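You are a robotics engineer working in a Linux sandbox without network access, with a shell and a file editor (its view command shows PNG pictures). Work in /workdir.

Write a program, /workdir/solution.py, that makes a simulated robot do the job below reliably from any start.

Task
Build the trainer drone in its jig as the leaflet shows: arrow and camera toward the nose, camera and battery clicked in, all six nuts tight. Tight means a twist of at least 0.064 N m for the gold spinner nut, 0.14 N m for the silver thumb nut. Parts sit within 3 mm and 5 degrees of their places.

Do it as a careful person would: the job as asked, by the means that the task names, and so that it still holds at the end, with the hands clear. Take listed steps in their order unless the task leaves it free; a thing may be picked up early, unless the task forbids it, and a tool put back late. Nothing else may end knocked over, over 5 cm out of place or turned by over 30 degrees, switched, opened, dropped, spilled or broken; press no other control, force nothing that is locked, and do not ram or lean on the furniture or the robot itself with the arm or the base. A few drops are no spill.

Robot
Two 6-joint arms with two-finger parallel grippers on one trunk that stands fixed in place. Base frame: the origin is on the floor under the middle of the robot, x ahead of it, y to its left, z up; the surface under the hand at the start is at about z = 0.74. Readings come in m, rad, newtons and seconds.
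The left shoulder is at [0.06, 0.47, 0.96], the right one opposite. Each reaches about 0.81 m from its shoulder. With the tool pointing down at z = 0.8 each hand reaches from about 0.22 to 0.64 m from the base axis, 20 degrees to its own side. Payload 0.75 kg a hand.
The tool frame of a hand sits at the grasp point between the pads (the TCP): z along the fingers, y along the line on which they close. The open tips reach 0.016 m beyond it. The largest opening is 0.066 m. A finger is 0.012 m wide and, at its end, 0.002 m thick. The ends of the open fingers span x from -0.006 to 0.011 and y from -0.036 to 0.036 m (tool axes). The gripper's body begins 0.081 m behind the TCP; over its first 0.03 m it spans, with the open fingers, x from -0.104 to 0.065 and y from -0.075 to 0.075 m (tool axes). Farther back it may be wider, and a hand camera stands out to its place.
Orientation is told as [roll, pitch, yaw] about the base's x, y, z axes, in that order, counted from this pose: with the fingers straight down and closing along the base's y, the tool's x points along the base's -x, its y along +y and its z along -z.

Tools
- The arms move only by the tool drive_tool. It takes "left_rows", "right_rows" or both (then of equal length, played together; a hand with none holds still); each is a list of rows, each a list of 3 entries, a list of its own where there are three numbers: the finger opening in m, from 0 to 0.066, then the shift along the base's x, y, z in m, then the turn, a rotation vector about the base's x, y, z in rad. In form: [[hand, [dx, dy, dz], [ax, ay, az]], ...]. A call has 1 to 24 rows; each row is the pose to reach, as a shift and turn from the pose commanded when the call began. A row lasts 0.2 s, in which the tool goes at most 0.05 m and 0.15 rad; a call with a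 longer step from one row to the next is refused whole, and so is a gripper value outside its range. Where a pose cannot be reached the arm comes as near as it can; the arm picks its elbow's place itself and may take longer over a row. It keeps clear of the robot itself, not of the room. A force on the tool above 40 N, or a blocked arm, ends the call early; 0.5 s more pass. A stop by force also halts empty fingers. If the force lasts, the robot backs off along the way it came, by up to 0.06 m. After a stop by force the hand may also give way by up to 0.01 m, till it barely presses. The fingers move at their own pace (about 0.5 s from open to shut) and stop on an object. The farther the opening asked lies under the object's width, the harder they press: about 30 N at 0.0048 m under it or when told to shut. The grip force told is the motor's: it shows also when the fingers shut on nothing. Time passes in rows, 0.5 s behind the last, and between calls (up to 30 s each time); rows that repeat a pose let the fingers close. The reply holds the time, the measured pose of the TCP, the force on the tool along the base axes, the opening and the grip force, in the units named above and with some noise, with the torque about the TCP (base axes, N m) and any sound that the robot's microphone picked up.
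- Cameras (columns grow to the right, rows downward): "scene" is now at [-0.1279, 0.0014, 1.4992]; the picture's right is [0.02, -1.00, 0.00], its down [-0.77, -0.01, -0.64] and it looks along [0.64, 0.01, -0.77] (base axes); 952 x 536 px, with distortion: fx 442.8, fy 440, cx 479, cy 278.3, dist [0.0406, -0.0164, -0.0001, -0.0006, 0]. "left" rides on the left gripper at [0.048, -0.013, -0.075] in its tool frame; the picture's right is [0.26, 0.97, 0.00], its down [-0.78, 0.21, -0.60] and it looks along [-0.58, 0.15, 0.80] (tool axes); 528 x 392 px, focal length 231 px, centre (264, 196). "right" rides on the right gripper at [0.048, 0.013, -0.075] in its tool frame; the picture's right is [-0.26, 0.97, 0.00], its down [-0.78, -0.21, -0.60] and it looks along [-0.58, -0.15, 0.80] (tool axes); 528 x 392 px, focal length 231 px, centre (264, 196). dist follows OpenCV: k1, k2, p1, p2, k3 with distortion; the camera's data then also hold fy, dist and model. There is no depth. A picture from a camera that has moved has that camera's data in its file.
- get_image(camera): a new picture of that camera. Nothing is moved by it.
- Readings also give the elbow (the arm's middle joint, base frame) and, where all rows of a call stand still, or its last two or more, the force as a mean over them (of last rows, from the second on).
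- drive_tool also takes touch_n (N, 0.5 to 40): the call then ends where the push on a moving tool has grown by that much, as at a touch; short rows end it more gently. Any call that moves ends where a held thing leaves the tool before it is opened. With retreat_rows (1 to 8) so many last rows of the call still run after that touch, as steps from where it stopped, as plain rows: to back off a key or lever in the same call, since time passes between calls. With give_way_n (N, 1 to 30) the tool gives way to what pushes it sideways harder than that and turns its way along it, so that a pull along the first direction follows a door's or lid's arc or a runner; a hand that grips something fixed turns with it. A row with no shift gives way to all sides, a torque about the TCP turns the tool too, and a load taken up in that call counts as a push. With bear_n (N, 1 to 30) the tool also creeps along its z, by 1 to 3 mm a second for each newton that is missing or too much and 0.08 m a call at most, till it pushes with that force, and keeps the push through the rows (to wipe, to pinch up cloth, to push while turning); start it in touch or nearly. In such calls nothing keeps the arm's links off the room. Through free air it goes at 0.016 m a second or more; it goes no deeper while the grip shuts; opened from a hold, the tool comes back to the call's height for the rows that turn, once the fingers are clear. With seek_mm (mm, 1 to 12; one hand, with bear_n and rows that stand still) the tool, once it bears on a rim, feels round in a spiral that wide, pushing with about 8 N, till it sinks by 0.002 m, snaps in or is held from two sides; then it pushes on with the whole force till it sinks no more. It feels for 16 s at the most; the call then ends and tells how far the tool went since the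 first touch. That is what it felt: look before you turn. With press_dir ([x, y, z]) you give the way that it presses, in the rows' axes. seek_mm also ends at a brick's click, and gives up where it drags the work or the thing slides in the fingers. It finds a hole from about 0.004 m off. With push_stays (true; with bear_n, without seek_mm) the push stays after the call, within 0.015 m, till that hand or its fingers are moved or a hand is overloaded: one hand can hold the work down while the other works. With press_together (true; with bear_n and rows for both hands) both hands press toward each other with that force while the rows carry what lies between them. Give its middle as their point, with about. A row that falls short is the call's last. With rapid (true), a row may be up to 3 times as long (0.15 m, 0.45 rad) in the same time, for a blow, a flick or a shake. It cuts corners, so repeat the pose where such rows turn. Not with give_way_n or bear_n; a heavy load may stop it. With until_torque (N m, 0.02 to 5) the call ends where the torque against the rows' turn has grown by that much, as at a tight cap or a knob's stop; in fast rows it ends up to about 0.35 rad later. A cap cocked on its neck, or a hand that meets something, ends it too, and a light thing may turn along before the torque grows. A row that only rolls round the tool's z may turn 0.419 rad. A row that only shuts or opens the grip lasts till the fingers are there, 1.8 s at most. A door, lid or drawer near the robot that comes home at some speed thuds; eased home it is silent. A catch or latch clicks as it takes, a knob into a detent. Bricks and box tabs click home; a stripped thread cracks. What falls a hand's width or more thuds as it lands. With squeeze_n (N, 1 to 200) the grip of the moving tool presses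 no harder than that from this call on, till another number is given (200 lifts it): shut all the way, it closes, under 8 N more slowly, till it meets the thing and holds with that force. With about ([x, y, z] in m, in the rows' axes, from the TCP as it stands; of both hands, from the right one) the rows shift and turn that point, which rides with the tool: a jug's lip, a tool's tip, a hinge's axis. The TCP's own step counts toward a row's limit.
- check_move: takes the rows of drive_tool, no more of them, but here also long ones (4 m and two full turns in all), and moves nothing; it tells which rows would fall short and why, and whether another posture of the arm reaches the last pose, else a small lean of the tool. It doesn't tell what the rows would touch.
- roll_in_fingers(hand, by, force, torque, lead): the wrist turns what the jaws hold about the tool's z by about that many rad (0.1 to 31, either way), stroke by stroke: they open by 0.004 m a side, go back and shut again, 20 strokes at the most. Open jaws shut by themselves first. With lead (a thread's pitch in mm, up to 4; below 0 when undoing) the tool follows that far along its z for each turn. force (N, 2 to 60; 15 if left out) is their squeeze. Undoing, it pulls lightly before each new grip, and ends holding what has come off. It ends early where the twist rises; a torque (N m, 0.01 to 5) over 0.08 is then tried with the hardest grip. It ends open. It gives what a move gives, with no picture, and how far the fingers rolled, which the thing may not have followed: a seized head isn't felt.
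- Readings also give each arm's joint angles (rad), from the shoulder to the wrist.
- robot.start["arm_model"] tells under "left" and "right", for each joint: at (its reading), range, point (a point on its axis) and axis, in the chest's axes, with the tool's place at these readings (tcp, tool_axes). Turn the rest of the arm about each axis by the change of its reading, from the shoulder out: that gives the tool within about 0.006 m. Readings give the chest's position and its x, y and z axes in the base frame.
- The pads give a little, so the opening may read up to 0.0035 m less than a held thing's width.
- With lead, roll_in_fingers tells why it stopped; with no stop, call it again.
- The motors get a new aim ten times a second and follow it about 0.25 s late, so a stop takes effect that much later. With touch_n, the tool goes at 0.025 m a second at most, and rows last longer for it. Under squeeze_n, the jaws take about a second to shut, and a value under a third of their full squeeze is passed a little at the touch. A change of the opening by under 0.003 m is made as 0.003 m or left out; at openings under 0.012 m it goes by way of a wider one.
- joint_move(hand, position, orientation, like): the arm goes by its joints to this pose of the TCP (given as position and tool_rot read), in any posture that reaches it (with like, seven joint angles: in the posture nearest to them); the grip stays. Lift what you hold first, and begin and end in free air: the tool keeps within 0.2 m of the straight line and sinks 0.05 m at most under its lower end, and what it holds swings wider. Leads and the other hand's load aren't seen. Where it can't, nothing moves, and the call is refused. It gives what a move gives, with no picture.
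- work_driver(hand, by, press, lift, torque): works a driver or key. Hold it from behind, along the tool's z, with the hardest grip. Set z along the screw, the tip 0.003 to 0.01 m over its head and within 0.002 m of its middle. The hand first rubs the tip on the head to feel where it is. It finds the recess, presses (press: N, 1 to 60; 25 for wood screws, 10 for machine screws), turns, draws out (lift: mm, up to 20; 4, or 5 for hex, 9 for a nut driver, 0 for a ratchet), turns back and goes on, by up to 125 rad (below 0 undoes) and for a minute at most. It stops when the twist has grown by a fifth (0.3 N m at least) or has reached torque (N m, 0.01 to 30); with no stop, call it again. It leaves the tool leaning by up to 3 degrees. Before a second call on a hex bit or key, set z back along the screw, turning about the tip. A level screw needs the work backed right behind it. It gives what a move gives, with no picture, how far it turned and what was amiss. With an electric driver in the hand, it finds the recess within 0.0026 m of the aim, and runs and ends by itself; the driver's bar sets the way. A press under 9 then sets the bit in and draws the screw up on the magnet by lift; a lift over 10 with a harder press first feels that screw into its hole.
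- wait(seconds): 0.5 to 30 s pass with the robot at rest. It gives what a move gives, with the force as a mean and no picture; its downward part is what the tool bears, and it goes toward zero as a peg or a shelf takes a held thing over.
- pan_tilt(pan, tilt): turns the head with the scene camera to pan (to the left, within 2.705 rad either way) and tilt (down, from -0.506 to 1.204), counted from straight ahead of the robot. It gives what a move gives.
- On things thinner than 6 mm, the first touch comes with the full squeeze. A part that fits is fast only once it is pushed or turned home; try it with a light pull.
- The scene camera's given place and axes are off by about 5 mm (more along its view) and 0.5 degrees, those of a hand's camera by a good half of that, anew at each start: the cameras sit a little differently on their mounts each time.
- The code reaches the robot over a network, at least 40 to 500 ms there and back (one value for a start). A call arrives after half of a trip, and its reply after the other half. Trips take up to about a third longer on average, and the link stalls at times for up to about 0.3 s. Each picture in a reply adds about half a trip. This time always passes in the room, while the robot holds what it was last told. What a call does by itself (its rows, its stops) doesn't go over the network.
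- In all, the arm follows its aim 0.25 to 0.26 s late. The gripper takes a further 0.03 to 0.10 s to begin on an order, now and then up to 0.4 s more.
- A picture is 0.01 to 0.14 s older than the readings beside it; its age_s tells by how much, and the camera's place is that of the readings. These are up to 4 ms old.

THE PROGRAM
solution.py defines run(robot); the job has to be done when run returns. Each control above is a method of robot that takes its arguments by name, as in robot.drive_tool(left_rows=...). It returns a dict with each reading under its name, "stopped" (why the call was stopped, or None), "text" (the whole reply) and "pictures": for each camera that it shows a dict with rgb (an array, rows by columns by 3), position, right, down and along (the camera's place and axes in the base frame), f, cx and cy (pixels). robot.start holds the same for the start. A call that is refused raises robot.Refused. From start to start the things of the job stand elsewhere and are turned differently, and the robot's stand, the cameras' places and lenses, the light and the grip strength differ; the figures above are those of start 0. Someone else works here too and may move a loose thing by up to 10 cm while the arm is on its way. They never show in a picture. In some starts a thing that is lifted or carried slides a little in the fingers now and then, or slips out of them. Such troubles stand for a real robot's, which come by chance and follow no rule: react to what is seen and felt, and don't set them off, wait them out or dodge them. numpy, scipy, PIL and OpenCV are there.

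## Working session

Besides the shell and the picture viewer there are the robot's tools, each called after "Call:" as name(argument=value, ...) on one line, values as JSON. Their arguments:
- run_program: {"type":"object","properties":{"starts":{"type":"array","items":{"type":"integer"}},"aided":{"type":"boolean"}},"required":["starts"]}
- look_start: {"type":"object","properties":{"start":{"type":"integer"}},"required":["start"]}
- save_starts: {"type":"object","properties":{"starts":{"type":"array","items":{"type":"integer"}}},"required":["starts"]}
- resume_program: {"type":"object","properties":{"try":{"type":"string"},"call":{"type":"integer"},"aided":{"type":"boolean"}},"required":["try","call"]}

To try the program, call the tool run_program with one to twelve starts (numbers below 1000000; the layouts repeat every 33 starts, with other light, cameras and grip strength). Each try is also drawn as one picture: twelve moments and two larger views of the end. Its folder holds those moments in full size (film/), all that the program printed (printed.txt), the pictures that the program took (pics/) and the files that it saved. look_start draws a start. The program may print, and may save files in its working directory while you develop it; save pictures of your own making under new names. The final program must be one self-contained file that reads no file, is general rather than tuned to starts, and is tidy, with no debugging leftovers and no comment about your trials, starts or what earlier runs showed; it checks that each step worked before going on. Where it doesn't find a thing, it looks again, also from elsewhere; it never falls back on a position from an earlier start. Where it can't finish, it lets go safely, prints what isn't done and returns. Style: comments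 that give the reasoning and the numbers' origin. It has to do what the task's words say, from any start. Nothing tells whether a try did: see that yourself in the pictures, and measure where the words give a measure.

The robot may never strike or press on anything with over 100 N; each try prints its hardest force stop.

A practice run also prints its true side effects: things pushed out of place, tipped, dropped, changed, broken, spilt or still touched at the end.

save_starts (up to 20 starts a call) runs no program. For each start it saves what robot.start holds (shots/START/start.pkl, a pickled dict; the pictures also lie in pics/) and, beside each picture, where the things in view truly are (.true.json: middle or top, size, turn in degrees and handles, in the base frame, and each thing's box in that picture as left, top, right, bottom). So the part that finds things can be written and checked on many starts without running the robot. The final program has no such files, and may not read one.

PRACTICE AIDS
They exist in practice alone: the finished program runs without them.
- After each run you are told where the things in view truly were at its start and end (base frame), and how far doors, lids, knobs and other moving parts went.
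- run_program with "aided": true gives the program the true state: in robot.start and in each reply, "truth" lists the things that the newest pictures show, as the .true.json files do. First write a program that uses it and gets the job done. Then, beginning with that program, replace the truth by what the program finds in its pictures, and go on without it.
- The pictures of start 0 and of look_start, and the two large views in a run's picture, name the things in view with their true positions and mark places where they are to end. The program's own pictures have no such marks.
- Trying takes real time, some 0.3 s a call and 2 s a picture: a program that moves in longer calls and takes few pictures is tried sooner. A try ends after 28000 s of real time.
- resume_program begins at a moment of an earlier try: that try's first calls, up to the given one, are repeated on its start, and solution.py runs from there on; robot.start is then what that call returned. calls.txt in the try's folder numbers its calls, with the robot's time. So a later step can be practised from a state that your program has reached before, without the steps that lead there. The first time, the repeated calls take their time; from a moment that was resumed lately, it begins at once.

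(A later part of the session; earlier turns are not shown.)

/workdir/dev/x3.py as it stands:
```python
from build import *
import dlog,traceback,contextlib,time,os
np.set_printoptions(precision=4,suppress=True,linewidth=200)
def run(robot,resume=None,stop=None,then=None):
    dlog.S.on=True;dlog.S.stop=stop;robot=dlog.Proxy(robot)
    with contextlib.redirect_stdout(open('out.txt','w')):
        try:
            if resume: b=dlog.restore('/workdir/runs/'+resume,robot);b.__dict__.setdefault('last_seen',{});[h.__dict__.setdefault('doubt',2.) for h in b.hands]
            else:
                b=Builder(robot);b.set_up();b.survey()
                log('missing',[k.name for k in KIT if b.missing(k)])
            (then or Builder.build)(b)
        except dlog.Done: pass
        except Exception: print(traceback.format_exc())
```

Call:
resume_program(try="022_start0", call=479, aided=true)

```text
start 0: the program ran to its end; ended at 1782 s after 160 calls; force stops 0; side effects: none; picture: runs/024_start0/film.png
truly, at the start (base frame, m): bottom plate middle [0.665, -0.165, 0.767], turned -176.0 degrees; red motor arm middle [0.364, -0.246, 0.76], turned -1.0 degrees; red motor arm middle [0.363, -0.144, 0.76], turned 82.0 degrees; grey motor arm middle [0.422, -0.346, 0.76], turned 76.0 degrees; grey motor arm middle [0.367, -0.516, 0.76], turned 72.0 degrees; clamp plate middle [0.533, -0.26, 0.765], turned -58.0 degrees; autopilot board middle [0.345, -0.029, 0.748], turned -146.0 degrees; battery plate middle [0.642, -0.459, 0.751], turned -84.0 degrees; white propeller middle [0.454, 0.327, 0.764], turned 0.0 degrees; blue propeller middle [0.586, 0.329, 0.764], turned 0.0 degrees; white propeller middle [0.454, 0.191, 0.764], turned 0.0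 degrees; blue propeller middle [0.573, 0.205, 0.75], turned 6.0 degrees; yellow camera middle [0.354, 0.054, 0.751], turned 157.0 degrees; silver thumb nut middle [0.408, 0.092, 0.746], turned 147.0 degrees; silver thumb nut middle [0.523, 0.429, 0.746], turned -35.0 degrees; trainer battery middle [0.323, -0.381, 0.756], turned 45.0 degrees
truly, at the end (base frame, m): bottom plate middle [0.493, -0.05, 0.791], turned -90.0 degrees; red motor arm middle [0.454, -0.103, 0.788], turned -134.0 degrees; red motor arm middle [0.454, 0.004, 0.788], turned 134.0 degrees; grey motor arm middle [0.559, 0.001, 0.788], turned 43.0 degrees; grey motor arm middle [0.558, -0.102, 0.788], turned -44.0 degrees; clamp plate middle [0.505, -0.05, 0.787], turned -90.0 degrees; autopilot board middle [0.506, -0.05, 0.783], turned -90.0 degrees; battery plate middle [0.505, -0.051, 0.808], turned -90.0 degrees; white propeller middle [0.454, 0.327, 0.764], turned 0.0 degrees; blue propeller middle [0.586, 0.329, 0.764], turned 0.0 degrees; white propeller middle [0.454, 0.191, 0.764], turned 0.0 degrees; blue propeller middle [0.573, 0.205, 0.75], turned 6.0 degrees; yellow camera middle [0.427, -0.049, 0.781], turned -90.0 degrees; silver thumb nut middle [0.557, -0.05, 0.813], turned -130.0 degrees; silver thumb nut middle [0.453, -0.05, 0.812], turned -10.0 degrees; trainer battery middle [0.323, -0.381, 0.756], turned 45.0 degrees
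```

```bash
cd /workdir; grep -v "  settle\|sight" runs/024_start0/out.txt | sed 's/\[[^]]*|[^]]*\]//' | cut -c1-150
```

```text
 481 in hand  0.81 18.80
 483 in hand  0.81 18.80
 484 peck 0 [0. 0.] [ 1.2 -1.6 12. ]
 485 peck 1 [-0.25  0.25] [ 1.5 -2.3 12. ]
 486 peck 2 [0.  0.5] [0.8 0.8 5.8]
 487 in hand  0.71 17.90
 487    slid  0.74
 487 seen [0.4 1.1 5.3]
 488 down 
 490 MARK front on clock 1186 cpu 1
 490 stroke right 128.00 lean 4.00
 496 nut 5.50 -> 6.16  0.64 ([0.811, 0.824], -128.0, 0) ([0.803, 0.813], -90.0, 0)
 499   stroke 10 [ 0.8  0.7 -0.4] [ 0.6 -0.1 -0.9] 18.20 8.80 tz -0.04
 501   stroke 10 [ 0.2 -0.7 -0.9] [-0.4  0.9 -1.2] 18.20 8.70 tz -0.07
 503   stroke 10 [ 0.3 -0.  -0.9] [-0.5  0.7 -1. ] 18.20 8.40 tz -0.03
 505   stroke 10 [-0.6 -0.2 -0.9] [-0.1  0.9 -0.9] 18.20 9.20 tz -0.04
 507   stroke 10 [-0.2  0.4 -0.8] [-0.   0.3 -1. ] 18.20 8.10 tz -0.06
 509   stroke 10 [ 0.4 -0.2 -0.4] [-0.1  0.6 -0.8] 18.20 8.40 tz -0.02
 510 nut 4.63 -> 4.25  0.65 ([0.809, 0.822], 142.0, 0) ([0.803, 0.813], -90.0, 0)
 512   stroke 10 [ 0.7  0.4 -0.6] [ 0.   0.3 -0.6] 18.20 7.90 tz -0.05
 514   stroke 10 [-0.1  0.2 -0.4] [ 0.1 -0.4 -0.7] 18.20 8.60 tz -0.01
 516   stroke 10 [-0.9  0.4 -0.6] [ 0.2 -0.4 -0.7] 18.20 7.40 tz -0.09
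 518   stroke 10 [-0.4 -0.6 -0.3] [ 0.1  0.5 -0.5] 18.20 8.90 tz -0.01
 520   stroke 10 [-0.2  0.2 -0.4] [ 0.3  0.4 -0.8] 18.20 9.00 tz -0.01
 522   stroke 10 [ 0.2 -0.1 -0.6] [ 0.1  0.6 -0.8] 18.20 7.90 tz -0.03
 523 nut 2.71 -> 2.26  0.61 ([0.807, 0.82], 52.0, 0) ([0.803, 0.813], -90.0, 0)
 525   stroke 10 [-0.4 -0.2 -0.5] [ 0.5  0.1 -0.7] 18.20 8.10 tz -0.06
 527   stroke 10 [-0.1 -0.7 -0.5] [ 0.3  0.4 -0.9] 18.20 8.30 tz -0.04
 529   stroke 10 [-0.4 -0.2 -0.4] [ 0.8  0.2 -0.4] 18.20 8.60 tz -0.08
 531   stroke 10 [ 0.7 -0.4 -1. ] [-0.3  0.2 -0.7] 18.20 7.90 tz -0.02
 533   stroke 10 [ 1.   0.3 -0.4] [ 0.8  0.3 -0.6] 18.20 9.00 tz -0.09
 535   stroke 10 [ 0.1 -0.3 -0.2] [-0.9  0.6 -1.4] 19.30 10.30 tz -0.07
 536 nut 0.72 -> 0.87  0.64 ([0.806, 0.819], 78.0, 0) ([0.803, 0.814], -90.0, 0)
 538   stroke 10 [-1.2  0.3 -0.9] [-1.1  0.6 -1.2] 19.30 11.30 tz -0.11
 539 nut 0.61 -> 0.85  0.65 ([0.806, 0.819], 69.0, 0) ([0.803, 0.814], -90.0, 0)
 541   stroke 10 [ 0.1  0.3 -0.4] [-0.2  0.7 -1. ] 18.20 9.00 tz -0.12
 542 nut 0.60 -> 0.74  0.63 ([0.806, 0.819], 55.0, 0) ([0.803, 0.814], -90.0, 0)
 543 MARK front clock 1440 cpu 3
 543 stroke right 112.00 lean 36.00
 546 nut 0.73 -> 1.27  0.64 ([0.806, 0.819], 41.0, 0) ([0.803, 0.814], -90.0, 0)
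 549   stroke 6 [ 0.7 -0.3  1.4] [ 0.1 -1.2 -1.4] 19.30 5.90 tz -0.07
 550 nut 1.05 -> 0.67  0.66 ([0.806, 0.819], -27.0, 0) ([0.803, 0.813], -90.0, 0)
 552   stroke 6 [0.2 1.1 1.1] [ 0.6 -0.3 -0.4] 18.80 6.40 tz -0.12
 553 nut 0.45 -> 0.63  0.65 ([0.806, 0.819], -77.0, 0) ([0.803, 0.813], -90.0, 0)
 555   stroke 6 [-0.7  0.4  0.9] [-0.5  0.5 -1. ] 19.60 5.90 tz -0.02
 556 nut 0.40 -> 0.84  0.65 ([0.806, 0.819], -103.0, 0) ([0.803, 0.813], -90.0, 0)
 558   stroke 6 [-1.3  0.   1.1] [ 0.1 -0.  -0.7] 19.30 7.00 tz -0.13
 559 nut 0.62 -> 0.86  0.65 ([0.806, 0.819], -112.0, 0) ([0.803, 0.813], -90.0, 0)
 561   stroke 6 [-0.5  0.2  0.9] [-1.7  0.8 -1.5] 18.50 4.00 tz -0.06
 562 nut 0.64 -> 0.66  0.64 ([0.806, 0.819], -131.0, 0) ([0.803, 0.813], -90.0, 0)
 563 MARK rear snug clock 1505 cpu 4
 563 stroke right 128.00 lean 4.00
 566 nut 0.74 -> 1.96  0.65 ([0.806, 0.819], 55.0, 0) ([0.803, 0.813], -90.0, 0)
 569   stroke 6 [0.7 0.9 1.6] [-1.7  0.6 -0.8] 18.20 3.80 tz -0.08
 570 nut 1.70 -> 1.23  0.65 ([0.806, 0.819], 51.0, 0) ([0.803, 0.813], -90.0, 0)
 572   stroke 6 [-0.6 -0.1  1.8] [-1.4  0.3 -1.1] 18.20 5.00 tz -0.13
 573 nut 0.97 -> 1.04  0.61 ([0.806, 0.819], 51.0, 0) ([0.803, 0.813], -90.0, 0)
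 575   stroke 6 [-0.6 -0.   0.2] [-1.   0.7 -1.3] 18.20 4.80 tz -0.00
 576 nut 0.78 -> 1.12  0.65 ([0.806, 0.819], 50.0, 0) ([0.803, 0.813], -90.0, 0)
 578   stroke 6 [ 0.8 -0.7  0.6] [-0.4  1.2 -1.5] 18.20 5.80 tz 0.03
 579 nut 0.86 -> 0.94  0.64 ([0.806, 0.819], 50.0, 0) ([0.803, 0.813], -90.0, 0)
 581   stroke 6 [-0.7 -0.5 -0.5] [-0.5  0.8 -1.3] 18.50 5.30 tz -0.05
 582 nut 0.68 -> 0.90  0.64 ([0.806, 0.819], 49.0, 0) ([0.803, 0.813], -90.0, 0)
 584   stroke 6 [-0.7 -0.1 -0.7] [-0.8  0.5 -1. ] 18.50 4.60 tz -0.02
 585 nut 0.64 -> 1.15  0.62 ([0.806, 0.819], 48.0, 0) ([0.803, 0.813], -90.0, 0)
 587   stroke 10 [-0.7 -0.1  0.1] [ 0.1 -0.1 -1.6] 18.50 8.80 tz 0.03
 588 nut 0.90 -> 0.96  0.63 ([0.806, 0.819], 47.0, 0) ([0.803, 0.813], -90.0, 0)
 590   stroke 10 [ 1.3 -0.5 -1. ] [-0.7  0.6 -0.6] 18.50 9.20 tz -0.01
 591 nut 0.70 -> 1.22  0.64 ([0.806, 0.819], 45.0, 0) ([0.803, 0.813], -90.0, 0)
 593   stroke 10 [-1.  -0.3  0.3] [ 1.5 -0.3 -1. ] 18.80 8.70 tz -0.05
 594 nut 0.97 -> 0.94  0.62 ([0.806, 0.819], 44.0, 0) ([0.803, 0.813], -90.0, 0)
 596   stroke 15 [0.2 0.  0.1] [-0.3  0.5 -1.2] 18.80 14.10 tz -0.04
 597 nut 0.68 -> 0.99  0.64 ([0.806, 0.819], 39.0, 0) ([0.803, 0.813], -90.0, 0)
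 599   stroke 15 [ 0.2  0.9 -0.8] [-0.4  0.6 -1. ] 19.00 16.00 tz -0.14
 600 nut 0.74 -> 1.00  0.61 ([0.806, 0.819], 32.0, 0) ([0.803, 0.813], -90.0, 0)
 602   stroke 15 [ 0.2  0.5 -0.7] [-0.7  0.7 -1.2] 18.80 16.40 tz -0.15
 603 nut 0.75 -> 1.05  0.63 ([0.806, 0.819], 21.0, 0) ([0.803, 0.813], -90.0, 0)
 604 MARK front 15 clock 1659 cpu 6
 604 stroke right 128.00 lean 4.00
 607 nut 1.05 -> 2.02  0.64 ([0.806, 0.819], 21.0, 0) ([0.803, 0.813], -90.0, 0)
 610   stroke 20 [0.4 0.6 0.7] [ 0.4  0.4 -0.9] 18.80 19.50 tz -0.22
 611 nut 1.76 -> 1.01  0.63 ([0.806, 0.819], 20.0, 0) ([0.803, 0.813], -90.0, 0)
 613   stroke 20 [ 0.4  0.4 -0. ] [-1.4  0.9 -1.2] 18.80 18.80 tz -0.21
 614 nut 0.76 -> 1.04  0.62 ([0.806, 0.819], 19.0, 0) ([0.803, 0.813], -90.0, 0)
 616   stroke 20 [-0.4 -0.  -0.1] [ 0.1  0.3 -1.3] 18.50 18.10 tz -0.24
 617 nut 0.78 -> 0.88  0.63 ([0.805, 0.819], 17.0, 0) ([0.802, 0.813], -90.0, 0)
 619   stroke 25 [-0.6 -0.4 -0.7] [-0.9  0.8 -0.8] 18.20 20.90 tz -0.24
 620 nut 0.63 -> 1.01  0.65 ([0.806, 0.819], 13.0, 0) ([0.803, 0.813], -90.0, 0)
 622   stroke 25 [-0.7 -0.6 -0.5] [-0.1  0.4 -0.8] 17.90 21.20 tz -0.27
 623 nut 0.76 -> 1.02  0.62 ([0.806, 0.819], 11.0, 0) ([0.803, 0.813], -90.0, 0)
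 625   stroke 25 [ 0.  -0.1 -0.3] [ 0.1  0.4 -0.8] 18.80 23.80 tz -0.12
 626 nut 0.77 -> 0.97  0.62 ([0.806, 0.819], -6.0, 0) ([0.803, 0.813], -90.0, 0)
 628   stroke 200 [ 0.1 -0.1 -0.2] [-0.5  0.7 -1. ] 18.50 30.30 tz -0.11
 629 nut 0.71 -> 0.98  0.65 ([0.806, 0.819], -7.0, 0) ([0.803, 0.813], -90.0, 0)
 631   stroke 200 [-0.3 -0.4 -0.6] [-1.   0.8 -0.8] 18.80 30.00 tz -0.13
 632 nut 0.72 -> 0.99  0.63 ([0.806, 0.819], -8.0, 0) ([0.803, 0.813], -90.0, 0)
 634   stroke 200 [ 0.1  0.1 -0.1] [-0.4  0.6 -1.2] 18.80 29.70 tz -0.14
 635 nut 0.73 -> 1.02  0.63 ([0.806, 0.819], -9.0, 0) ([0.803, 0.813], -90.0, 0)
 637   stroke 200 [-0.2 -0.   0.4] [-0.4  0.5 -0.7] 18.80 30.10 tz -0.12
 638 nut 0.77 -> 1.06  0.62 ([0.806, 0.819], -10.0, 0) ([0.803, 0.813], -90.0, 0)
 639 MARK front 30 clock 1782 cpu 8
```

```bash
cd /workdir; ls; wc -l dev/*.py; cat solution.py
```

```text
dev
pics
runs
shots
solution.py
start0
tmp
    54 dev/arm.py
   187 dev/bench.py
   160 dev/build.py
   122 dev/calib.py
    62 dev/dbg.py
    51 dev/dlog.py
    45 dev/ex.py
   113 dev/find.py
    78 dev/geo.py
   229 dev/hand.py
    28 dev/kin.py
    62 dev/paints.py
   227 dev/parts.py
   270 dev/plan.py
    79 dev/pm.py
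   107 dev/screw.py
    94 dev/shape.py
   190 dev/view.py
   164 dev/work.py
    60 dev/x1.py
    26 dev/x2.py
    14 dev/x3.py
    48 dev/x4.py
   100 dev/x5.py
    41 dev/x6.py
  2611 total
import sys;sys.path.insert(0,'/workdir/dev')
import x3,x6
def run(robot): x3.run(robot,'022_start0/marks/479.pkl',then=x6.torque)
```

```bash
cd /workdir/dev; cat geo.py parts.py
```

```text
import copy
import math

import cv2
import numpy as np
from scipy.spatial.transform import Rotation

from dlog import log, note, mark, show, truth  #D
MM = 0.001
UP = np.array([0.0, 0.0, 1.0])


def rot_x(a):
    c, s = math.cos(a), math.sin(a)
    return np.array([[1.0, 0, 0], [0, c, -s], [0, s, c]])


def rot_y(a):
    c, s = math.cos(a), math.sin(a)
    return np.array([[c, 0, s], [0, 1.0, 0], [-s, 0, c]])


def rot_z(a):
    c, s = math.cos(a), math.sin(a)
    return np.array([[c, -s, 0], [s, c, 0], [0, 0, 1.0]])


def rot(vector):
    return cv2.Rodrigues(np.array(vector, float))[0]


def turn_of(R):
    return Rotation.from_matrix(R[:3, :3]).as_rotvec()


def pose(R=None, p=(0, 0, 0)):
    T = np.eye(4)
    if R is not None:
        T[:3, :3] = R
    T[:3, 3] = p
    return T


def inv(T):
    return pose(T[:3, :3].T, -T[:3, :3].T @ T[:3, 3])


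def apply(T, points):
    return np.asarray(points) @ T[:3, :3].T + T[:3, 3]


def shifted(T, d):
    return pose(T[:3, :3], T[:3, 3] + d)


def turned(T, R, centre):
    """T turned by R about a point, both given in T's parent frame."""
    return pose(R @ T[:3, :3], R @ (T[:3, 3] - centre) + centre)


def yaw_of(T):
    return math.atan2(T[1, 0] - T[0, 1], T[0, 0] + T[1, 1])


def tilt_of(T):
    return math.acos(min(1.0, max(-1.0, T[2, 2])))


def wrap(a, period=2 * math.pi):
    return (a + period / 2) % period - period / 2


def norm(v):
    return np.linalg.norm(v, axis=-1)


def unit(v):
    return v / np.maximum(norm(v), 1e-12)[..., None]
from view import *
#--
# The kit as measured in the cameras' pictures, in mm. Each part's z runs up from its underside as it sits in the
# drone, and x runs to the tail (for a motor arm: out to the motor).
TABLE = 0.74
STUD_X, MOTOR_X, SOCKET_X = 52.0, 123.5, -74.5
DECK, PLATE, BAR, TUBE, MOTOR, HUB = 24.0, 2.5, 5.0, 31.0, 25.0, 7.0
STUD_TOP, SHAFT_TOP = 54.0, 41.0


def hole(x, y, z0, z1, r, paint=BLACK):
    """A bore, drawn as a plug that just shows at both ends."""
    return rod(x, y, z0 - 0.02, z1 + 0.02, r, paint, sides=12)


def fence(x, y, long_x, long_y, thick, z0, z1, bevel, paint):
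    """Four walls round a pocket of half sizes x and y."""
    half = [wall(x, x + thick, long_x, z0, z1, bevel, paint)] + spun([wall(y, y + thick, long_y, z0, z1, bevel, paint)], 90)
    return half + spun(half, 180)


def jig_solids():
    def tab(inner, half, mid, degrees):
        return spun([wall(inner, inner + 3.8, half, DECK, DECK + 6, 2, ORANGE, mid)], degrees)

    solids = [box(-112, 112, -112, 112, 0, 8, BEIGE), box(-92.4, 68.3, -32.4, 32.4, 8, DECK, GREY)]
    solids += tab(64.6, 14, 0, 0) + tab(88.2, 14, 0, 180)
    for s in (-1, 1):
        solids += [rod(-83.1, s * 83.1, 8, DECK + PLATE, 12.5, RED), rod(83.1, s * 83.1, 8, DECK + PLATE, 12.5, SLATE)]
        solids += tab(28.45, 7.8, s * 67.7, s * 90) + tab(28.45, 7.8, -s * 52.9, s * 90)
    return solids


def bottom_solids():
    solids = [box(-88, 64, -28, 28, 0, PLATE, CARBON)]
    solids += [rod(x, 0, PLATE, STUD_TOP, 2.4, STEEL, sides=12) for x in (-STUD_X, STUD_X)]
    for degrees in (45, 135, 225, 315):
        solids += spun([rod(r, 0, PLATE, 7.0, 2.0, STEEL, sides=8) for r in (17.1, 31.1)], degrees)
    return solids + moved(fence(9.4, 11.5, 8.9, 8.4, 2.8, PLATE, 8.0, 1.0, YELLOW), pose(None, (SOCKET_X * MM, 0, 0)))


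def arm_solids(sleeve, ring):
    motor = [rod(0, 0, 0, BAR, 15.1, CARBON), rod(0, 0, BAR, 6.5, 15.2, ring), rod(0, 0, 6.5, 22, 13.45, BLACK),
             rod(0, 0, 22, 24.3, 13.25, ring), rod(0, 0, 24.3, 24.32, 11.2, COPPER), rod(0, 0, 24.3, MOTOR, 5.5, SILVER, sides=12),
             rod(0, 0, MOTOR, 39.5, 2.4, STEEL, sides=12), rod(0, 0, 39.5, SHAFT_TOP, 2.4, STEEL, 1.2, 12)]
    motor += [spoke for degrees in (0, 60, 120) for spoke in spun([box(-11, 11, -1.27, 1.27, 24.3, 24.35, SILVER)], degrees)]
    return ([box(10.5, MOTOR_X - 8, -6.9, 6.9, 0, BAR, CARBON), box(52.8, 97.2, -6.4, 6.4, BAR, 11.4, sleeve)]
            + [hole(x, 0, 0, BAR, 2.3, UNKNOWN) for x in (17.1, 31.1)]
            + [box(x - 1.4, x + 1.4, -7.1, 7.1, 0, 11.7, SLATE) for x in (60, 89.9)] + moved(motor, pose(None, (MOTOR_X * MM, 0, 0))))


def clamp_solids():
    solids = [box(-61, 61, -24, 24, 0, 2, CLAMP)]
    for s in (-1, 1):
        solids += [rod(s * STUD_X, 0, 2, TUBE, 5.7, RED), hole(s * STUD_X, 0, 0, TUBE, 2.8)]
        solids += [rod(s * 15.25, y, 2, 11.5, 1.2, STEEL, sides=6) for y in (-15.25, 15.25)]
    return solids


def camera_solids():
    lens = moved([rod(0, 0, 8.7, 17.8, 6.7, BLACK)], pose(rot_y(-math.pi / 2), (0, 0, 16.4 * MM)))
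    screws = moved([hole(0, 0, -10.6, 10.6, 1.7, UNKNOWN)], pose(rot_x(math.pi / 2), (0, 0, 16.4 * MM)))
    return [box(-8.7, 8.7, -10.6, 10.6, 0, 26.7, YELLOW)] + lens + screws


def board_solids():
    solids = [box(-18.55, 18.55, -18.55, 18.55, 2.9, 14.4, GREEN), box(-8.4, 8.4, -8.4, 8.4, 14.4, 15.7, BLACK),
              box(12.3, 18.6, -4, 4, 14.4, 16.2, WHITE), box(0.4, 7.6, -2.35, 2.35, 15.7, 15.75, WHITE),
              prism([(-8.6, 0), (0.4, -6.3), (0.4, 6.3)], 15.7, 15.75, WHITE)]
    for s in (-1, 1):
        solids.append(box(-6, 6, s * 12, s * 18, 14.4, 16.4, CREAM))
        for y in (-15.25, 15.25):
            solids += [rod(s * 15.25, y, 0, 16.3, 3.7, BLUE, sides=12), hole(s * 15.25, y, 0, 16.3, 1.5)]
    return solids


def tray_solids():
    return ([box(-63, 63, -22, 22, 0, PLATE, CARBON), box(-4.2, 4.2, -6.1, 6.1, PLATE, PLATE + 0.3, YELLOW)]
            + [hole(x, 0, 0, PLATE, 3.0, UNKNOWN) for x in (-STUD_X, STUD_X)]
            + fence(36.5, 18, 14.4, 20, 3.1, PLATE, 10, 1.1, TEAL))


def battery_solids():
    return [box(-35.3, 35.3, -17, 17, 0, 31.3, GREY), box(-27.8, 27.8, -12.7, 12.7, 31, 32, ORANGE),
            box(-30, 30, -17.5, 17.5, 9.6, 24.7, ORANGE)]


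def thumb_solids():
    return [rod(0, 0, 0, 3, 6, SILVER), rod(0, 0, 3, 13, 9.6, SILVER), hole(0, 0, 0, 13, 2.5)]


def spinner_solids():
    profile = [(0, 6.9), (10, 6.9), (13.4, 5.9), (18.4, 3.0), (19.8, 0.8)]
    return ([rod(0, 0, z0, z1, r0, GOLD, r1, 16) for (z0, r0), (z1, r1) in zip(profile, profile[1:])]
            + [hole(0, 0, 0, 1, 2.5)])


def propeller_solids(paint, hand):
    # Sections of a blade: its radius, then y and z of the low edge and of the high edge.
    sections = [(6, -4.2, 1.9, 4.5, 6.1), (14, -5.9, 1.3, 7.9, 6.6), (24, -8.1, 1.4, 11.3, 6.7),
                (34, -8.0, 2.1, 11.4, 6.7), (46, -7.1, 3.1, 8.8, 6.0), (56, -5.8, 4.0, 4.9, 5.6), (63.5, -2.0, 4.8, -1.3, 4.8)]
    blade = []
    for (x0, a0, za0, b0, zb0), (x1, a1, za1, b1, zb1) in zip(sections, sections[1:]):
        ring = np.array([(x0, a0, za0), (x1, a1, za1), (x1, b1, zb1), (x0, b0, zb0)])[::hand] * (1, hand, 1)
        blade.append(loft(ring - (0, 0, 0.3), ring + (0, 0, 0.3), paint))
    return [rod(0, 0, 0, HUB, 6.3, paint), hole(0, 0, 0, HUB, 2.55, UNKNOWN)] + blade + spun(blade, 120) + spun(blade, 240)


def rack_solids():
    half = [box(28, 40, -121, 121, 0, 10, WOOD), box(-28, 28, 112, 121, 0, 6, WOOD)]
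    return half + spun(half, 180)


def peg_board_solids():
    return [box(-84, 84, -84, 84, 0, 6, WOOD)] + [peg for x in (-67, 67) for y in (-67, 67) for peg in (
        rod(x, y, 6, 20, 4.5, WOOD, sides=12), rod(x, y, 20, 25, 2, STEEL, sides=6))]


def leaflet_solids():
    """An A3 sheet on a board that leans back."""
    low, high = ([(x, -210, z), (x + 3, -210, z), (x + 3, 210, z), (x, 210, z)] for x, z in ((0, 0), (142, 265)))
    return [loft(low, high, PAPER)]


UPRIGHT = [np.eye(3)]
ON_SIDE = [rot_x(math.pi / 2), rot_x(-math.pi / 2)]
ON_END = [rot_y(math.pi / 2), rot_y(-math.pi / 2)]
UPTURNED = [rot_x(math.pi)]


def across(axis, x, y, z, width, cost=0.0):
    """A place to grip: the fingers close on a point along an axis of the part (0, 1, 2)."""
    return [(np.array([x, y, z]) * MM, np.eye(3)[axis] * s, width * MM, cost) for s in (-1, 1)]


def round_about(x, z, width, cost=0.0, ways=24):
    """Places to grip an upright cylinder, from all sides."""
    return [(np.array([x, 0, z]) * MM, rot_z(2 * math.pi * k / ways)[0], width * MM, cost) for k in range(ways)]


# A hold that costs this much or more is too uncertain for fitting a part, but will do to bring it nearer.
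ROUGH = 2.0


def askew(holds, degrees, width):
    """The same holds with the fingers turned about the part's z, where the reach allows no square grip."""
    return [(centre, rot_z(math.radians(degrees) * s) @ axis, width * MM, ROUGH + degrees / 45)
            for centre, axis, _, _ in holds for s in (-1, 1)]


BOARD_HOLDS = across(1, 0, 0, 8.5, 37.1) + across(0, 0, 0, 8.5, 37.1, 0.1)
BOARD_HOLDS += askew(BOARD_HOLDS, 15, 43) + askew(BOARD_HOLDS, 30, 50) + askew(BOARD_HOLDS[:2], 45, 50.5)
TRAY_HOLDS = [hold for x in (-13, 0, 13) for z in (4.0, 6.5) for hold in across(1, x, 0, z, 44, abs(x) / 100 + z / 40)]
TRAY_HOLDS += askew(across(1, -6, 0, 6.5, 44) + across(1, 6, 0, 6.5, 44), 25, 56)
ARM_HOLDS = (across(1, 62, 0, 6.5, 13.9) + across(1, 84, 0, 6.5, 13.9, 0.1) + round_about(MOTOR_X, 15, 27, 1.4))
PROP_HOLDS = [(rot_z(k * 2 * math.pi / 3) @ c, rot_z(k * 2 * math.pi / 3) @ a, w, cost) for k in range(3)
              for z, cost in ((2.0, 0), (3.5, 0.1), (5.0, 0.4), (6.2, 0.8)) for c, a, w, _ in across(1, 7.5, 0, z, 13)]


class Kind:
    """A sort of part.

    key: the paint by which it is spotted. fold: how often it repeats round its z (0: it is round).
    rests: how it usually lies; falls: how else it may lie after a fall. slants: it may lie on other things.
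    sure: the share of its outline that a true sighting shows at the least. holds: where it can be gripped.
    """

    def __init__(self, name, solids, key, fold=1, rests=UPRIGHT, falls=(), slants=False, sure=0.54, holds=()):
        self.name, self.shape, self.key, self.fold, self.slants = name, Shape(solids), key, fold, slants
        self.rests, self.falls, self.sure, self.holds = list(rests), list(falls), sure, holds
        if fold != 1:
            self.shape.middle[:2] = 0
            self.shape.radius = norm(np.vstack([self.shape.a, self.shape.b]) - self.shape.middle).max()

    def resting(self, R, xy=(0, 0)):
        """Its pose when it lies on the table, turned by R, with its middle over xy."""
        corners = np.vstack([self.shape.a, self.shape.b]) @ R.T
        return pose(R, (*(xy - (R @ self.shape.middle)[:2]), TABLE - corners[:, 2].min()))

    def levelled(self, T):
        """The nearest pose to T in which it lies flat in one of its ways, and by how much T is tilted from that."""
        ups = [T[:3, :3] @ R[2] for R in self.rests + self.falls]
        if not self.fold:
            ups = [T[:3, 2], unit(UP - T[2, 2] * T[:3, 2])]
        up = max(ups, key=lambda up: up[2])
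        tilt = math.acos(min(1.0, up[2]))
        return turned(T, rot(unit(np.cross(up, UP)) * tilt), apply(T, self.shape.middle)), tilt


JIG = Kind('jig', jig_solids(), RED)
RACK = Kind('rack', rack_solids(), WOOD, 2, sure=0.44)
PEG_BOARD = Kind('peg board', peg_board_solids(), WOOD, 4, sure=0.48)
LEAFLET = Kind('leaflet', leaflet_solids(), PAPER)
BOTTOM = Kind('bottom plate', bottom_solids(), YELLOW, falls=ON_SIDE, slants=True, sure=0.5,
              holds=round_about(-STUD_X, 36, 4.8) + round_about(STUD_X, 36, 4.8, 0.2))
RED_ARM = Kind('red motor arm', arm_solids(RED, CRIMSON), RED, falls=ON_SIDE, sure=0.45, holds=ARM_HOLDS)
GREY_ARM = Kind('grey motor arm', arm_solids(SLATE, SILVER), SLATE, falls=ON_SIDE, holds=ARM_HOLDS)
CLAMP_PLATE = Kind('clamp plate', clamp_solids(), RED, 2, falls=ON_SIDE, slants=True,
                   holds=round_about(-STUD_X, 18, 11.4) + round_about(STUD_X, 18, 11.4))
CAMERA = Kind('camera', camera_solids(), YELLOW, rests=ON_SIDE + UPRIGHT, falls=ON_END + UPTURNED,
              holds=across(1, 0, 0, 17, 21.2) + across(0, -4.55, 0, 16.4, 26.5, 0.3) + across(2, 0, 0, 13.35, 26.7))
BOARD = Kind('autopilot board', board_solids(), BLUE, falls=ON_SIDE + ON_END + UPTURNED, holds=BOARD_HOLDS)
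TRAY = Kind('battery plate', tray_solids(), TEAL, 2, falls=UPTURNED, slants=True, holds=TRAY_HOLDS)
THUMB_NUT = Kind('thumb nut', thumb_solids(), SILVER, 0, falls=ON_SIDE[:1], sure=0.62,
                 holds=round_about(0, 8, 19.6) + round_about(0, 11, 19.6, 0.6))
BATTERY = Kind('battery', battery_solids(), ORANGE, 2, falls=ON_SIDE[:1] + UPTURNED,
               holds=[hold for x in (-15, 0, 15) for hold in across(1, x, 0, 19, 34.5, abs(x) / 40)] + across(2, 0, 0, 16, 32))
BLUE_PROP = Kind('blue propeller', propeller_solids(BLUE, 1), BLUE, 3, slants=True, sure=0.65, holds=PROP_HOLDS)
WHITE_PROP = Kind('white propeller', propeller_solids(WHITE, -1), WHITE, 3, slants=True, sure=0.68, holds=PROP_HOLDS)
SPINNER = Kind('spinner nut', spinner_solids(), GOLD, 0, rests=ON_SIDE[:1] + UPRIGHT, sure=0.55,
               holds=round_about(0, 6.5, 13.8))
# In the order in which they are looked for: a large or vivid part explains away what might pass for a plainer one.
KIT = {BOTTOM: 1, CLAMP_PLATE: 1, TRAY: 1, BLUE_PROP: 2, WHITE_PROP: 2, BATTERY: 1, RED_ARM: 2, GREY_ARM: 2,
       BOARD: 1, CAMERA: 1, SPINNER: 4, THUMB_NUT: 2}
# How each kind goes in: the part that locates it (None: the nearest motor), how far above its seat it first meets
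# pins or walls, under what height it is surely past their ends, and the points on it that meet them (mm).
STUDS = [(-STUD_X, 0), (STUD_X, 0)]
for kinds, host, entry, inside, mates, top in (
        ([BOTTOM], JIG, 6, 3, [(-88, 0), (64, 0)], PLATE), ([RED_ARM, GREY_ARM], BOTTOM, 4.5, 2.3, [(17.1, 0), (31.1, 0)], BAR),
        ([CLAMP_PLATE], BOTTOM, 46, 42, STUDS, TUBE), ([CAMERA], BOTTOM, 5.5, 3.5, [(0, 0)], 26.7),
        ([BOARD], CLAMP_PLATE, 9.5, 5.5, [(15.25, 15.25), (-15.25, -15.25)], 16.3), ([TRAY], BOTTOM, 15, 11, STUDS, PLATE),
        ([THUMB_NUT], BOTTOM, 12, 8.3, [(0, 0)], 13), ([BATTERY], TRAY, 7.5, 5, [(0, 0)], 32),
        ([BLUE_PROP, WHITE_PROP], None, 15, 11, [(0, 0)], HUB), ([SPINNER], None, 8.5, 6, [(0, 0)], 19.8)):
    for kind in kinds:
        kind.host, kind.entry, kind.inside = host, entry * MM, inside * MM
        kind.mates = np.array([(x, y, 0) for x, y in mates]) * MM
        kind.marks = kind.mates + top * MM * UP
```

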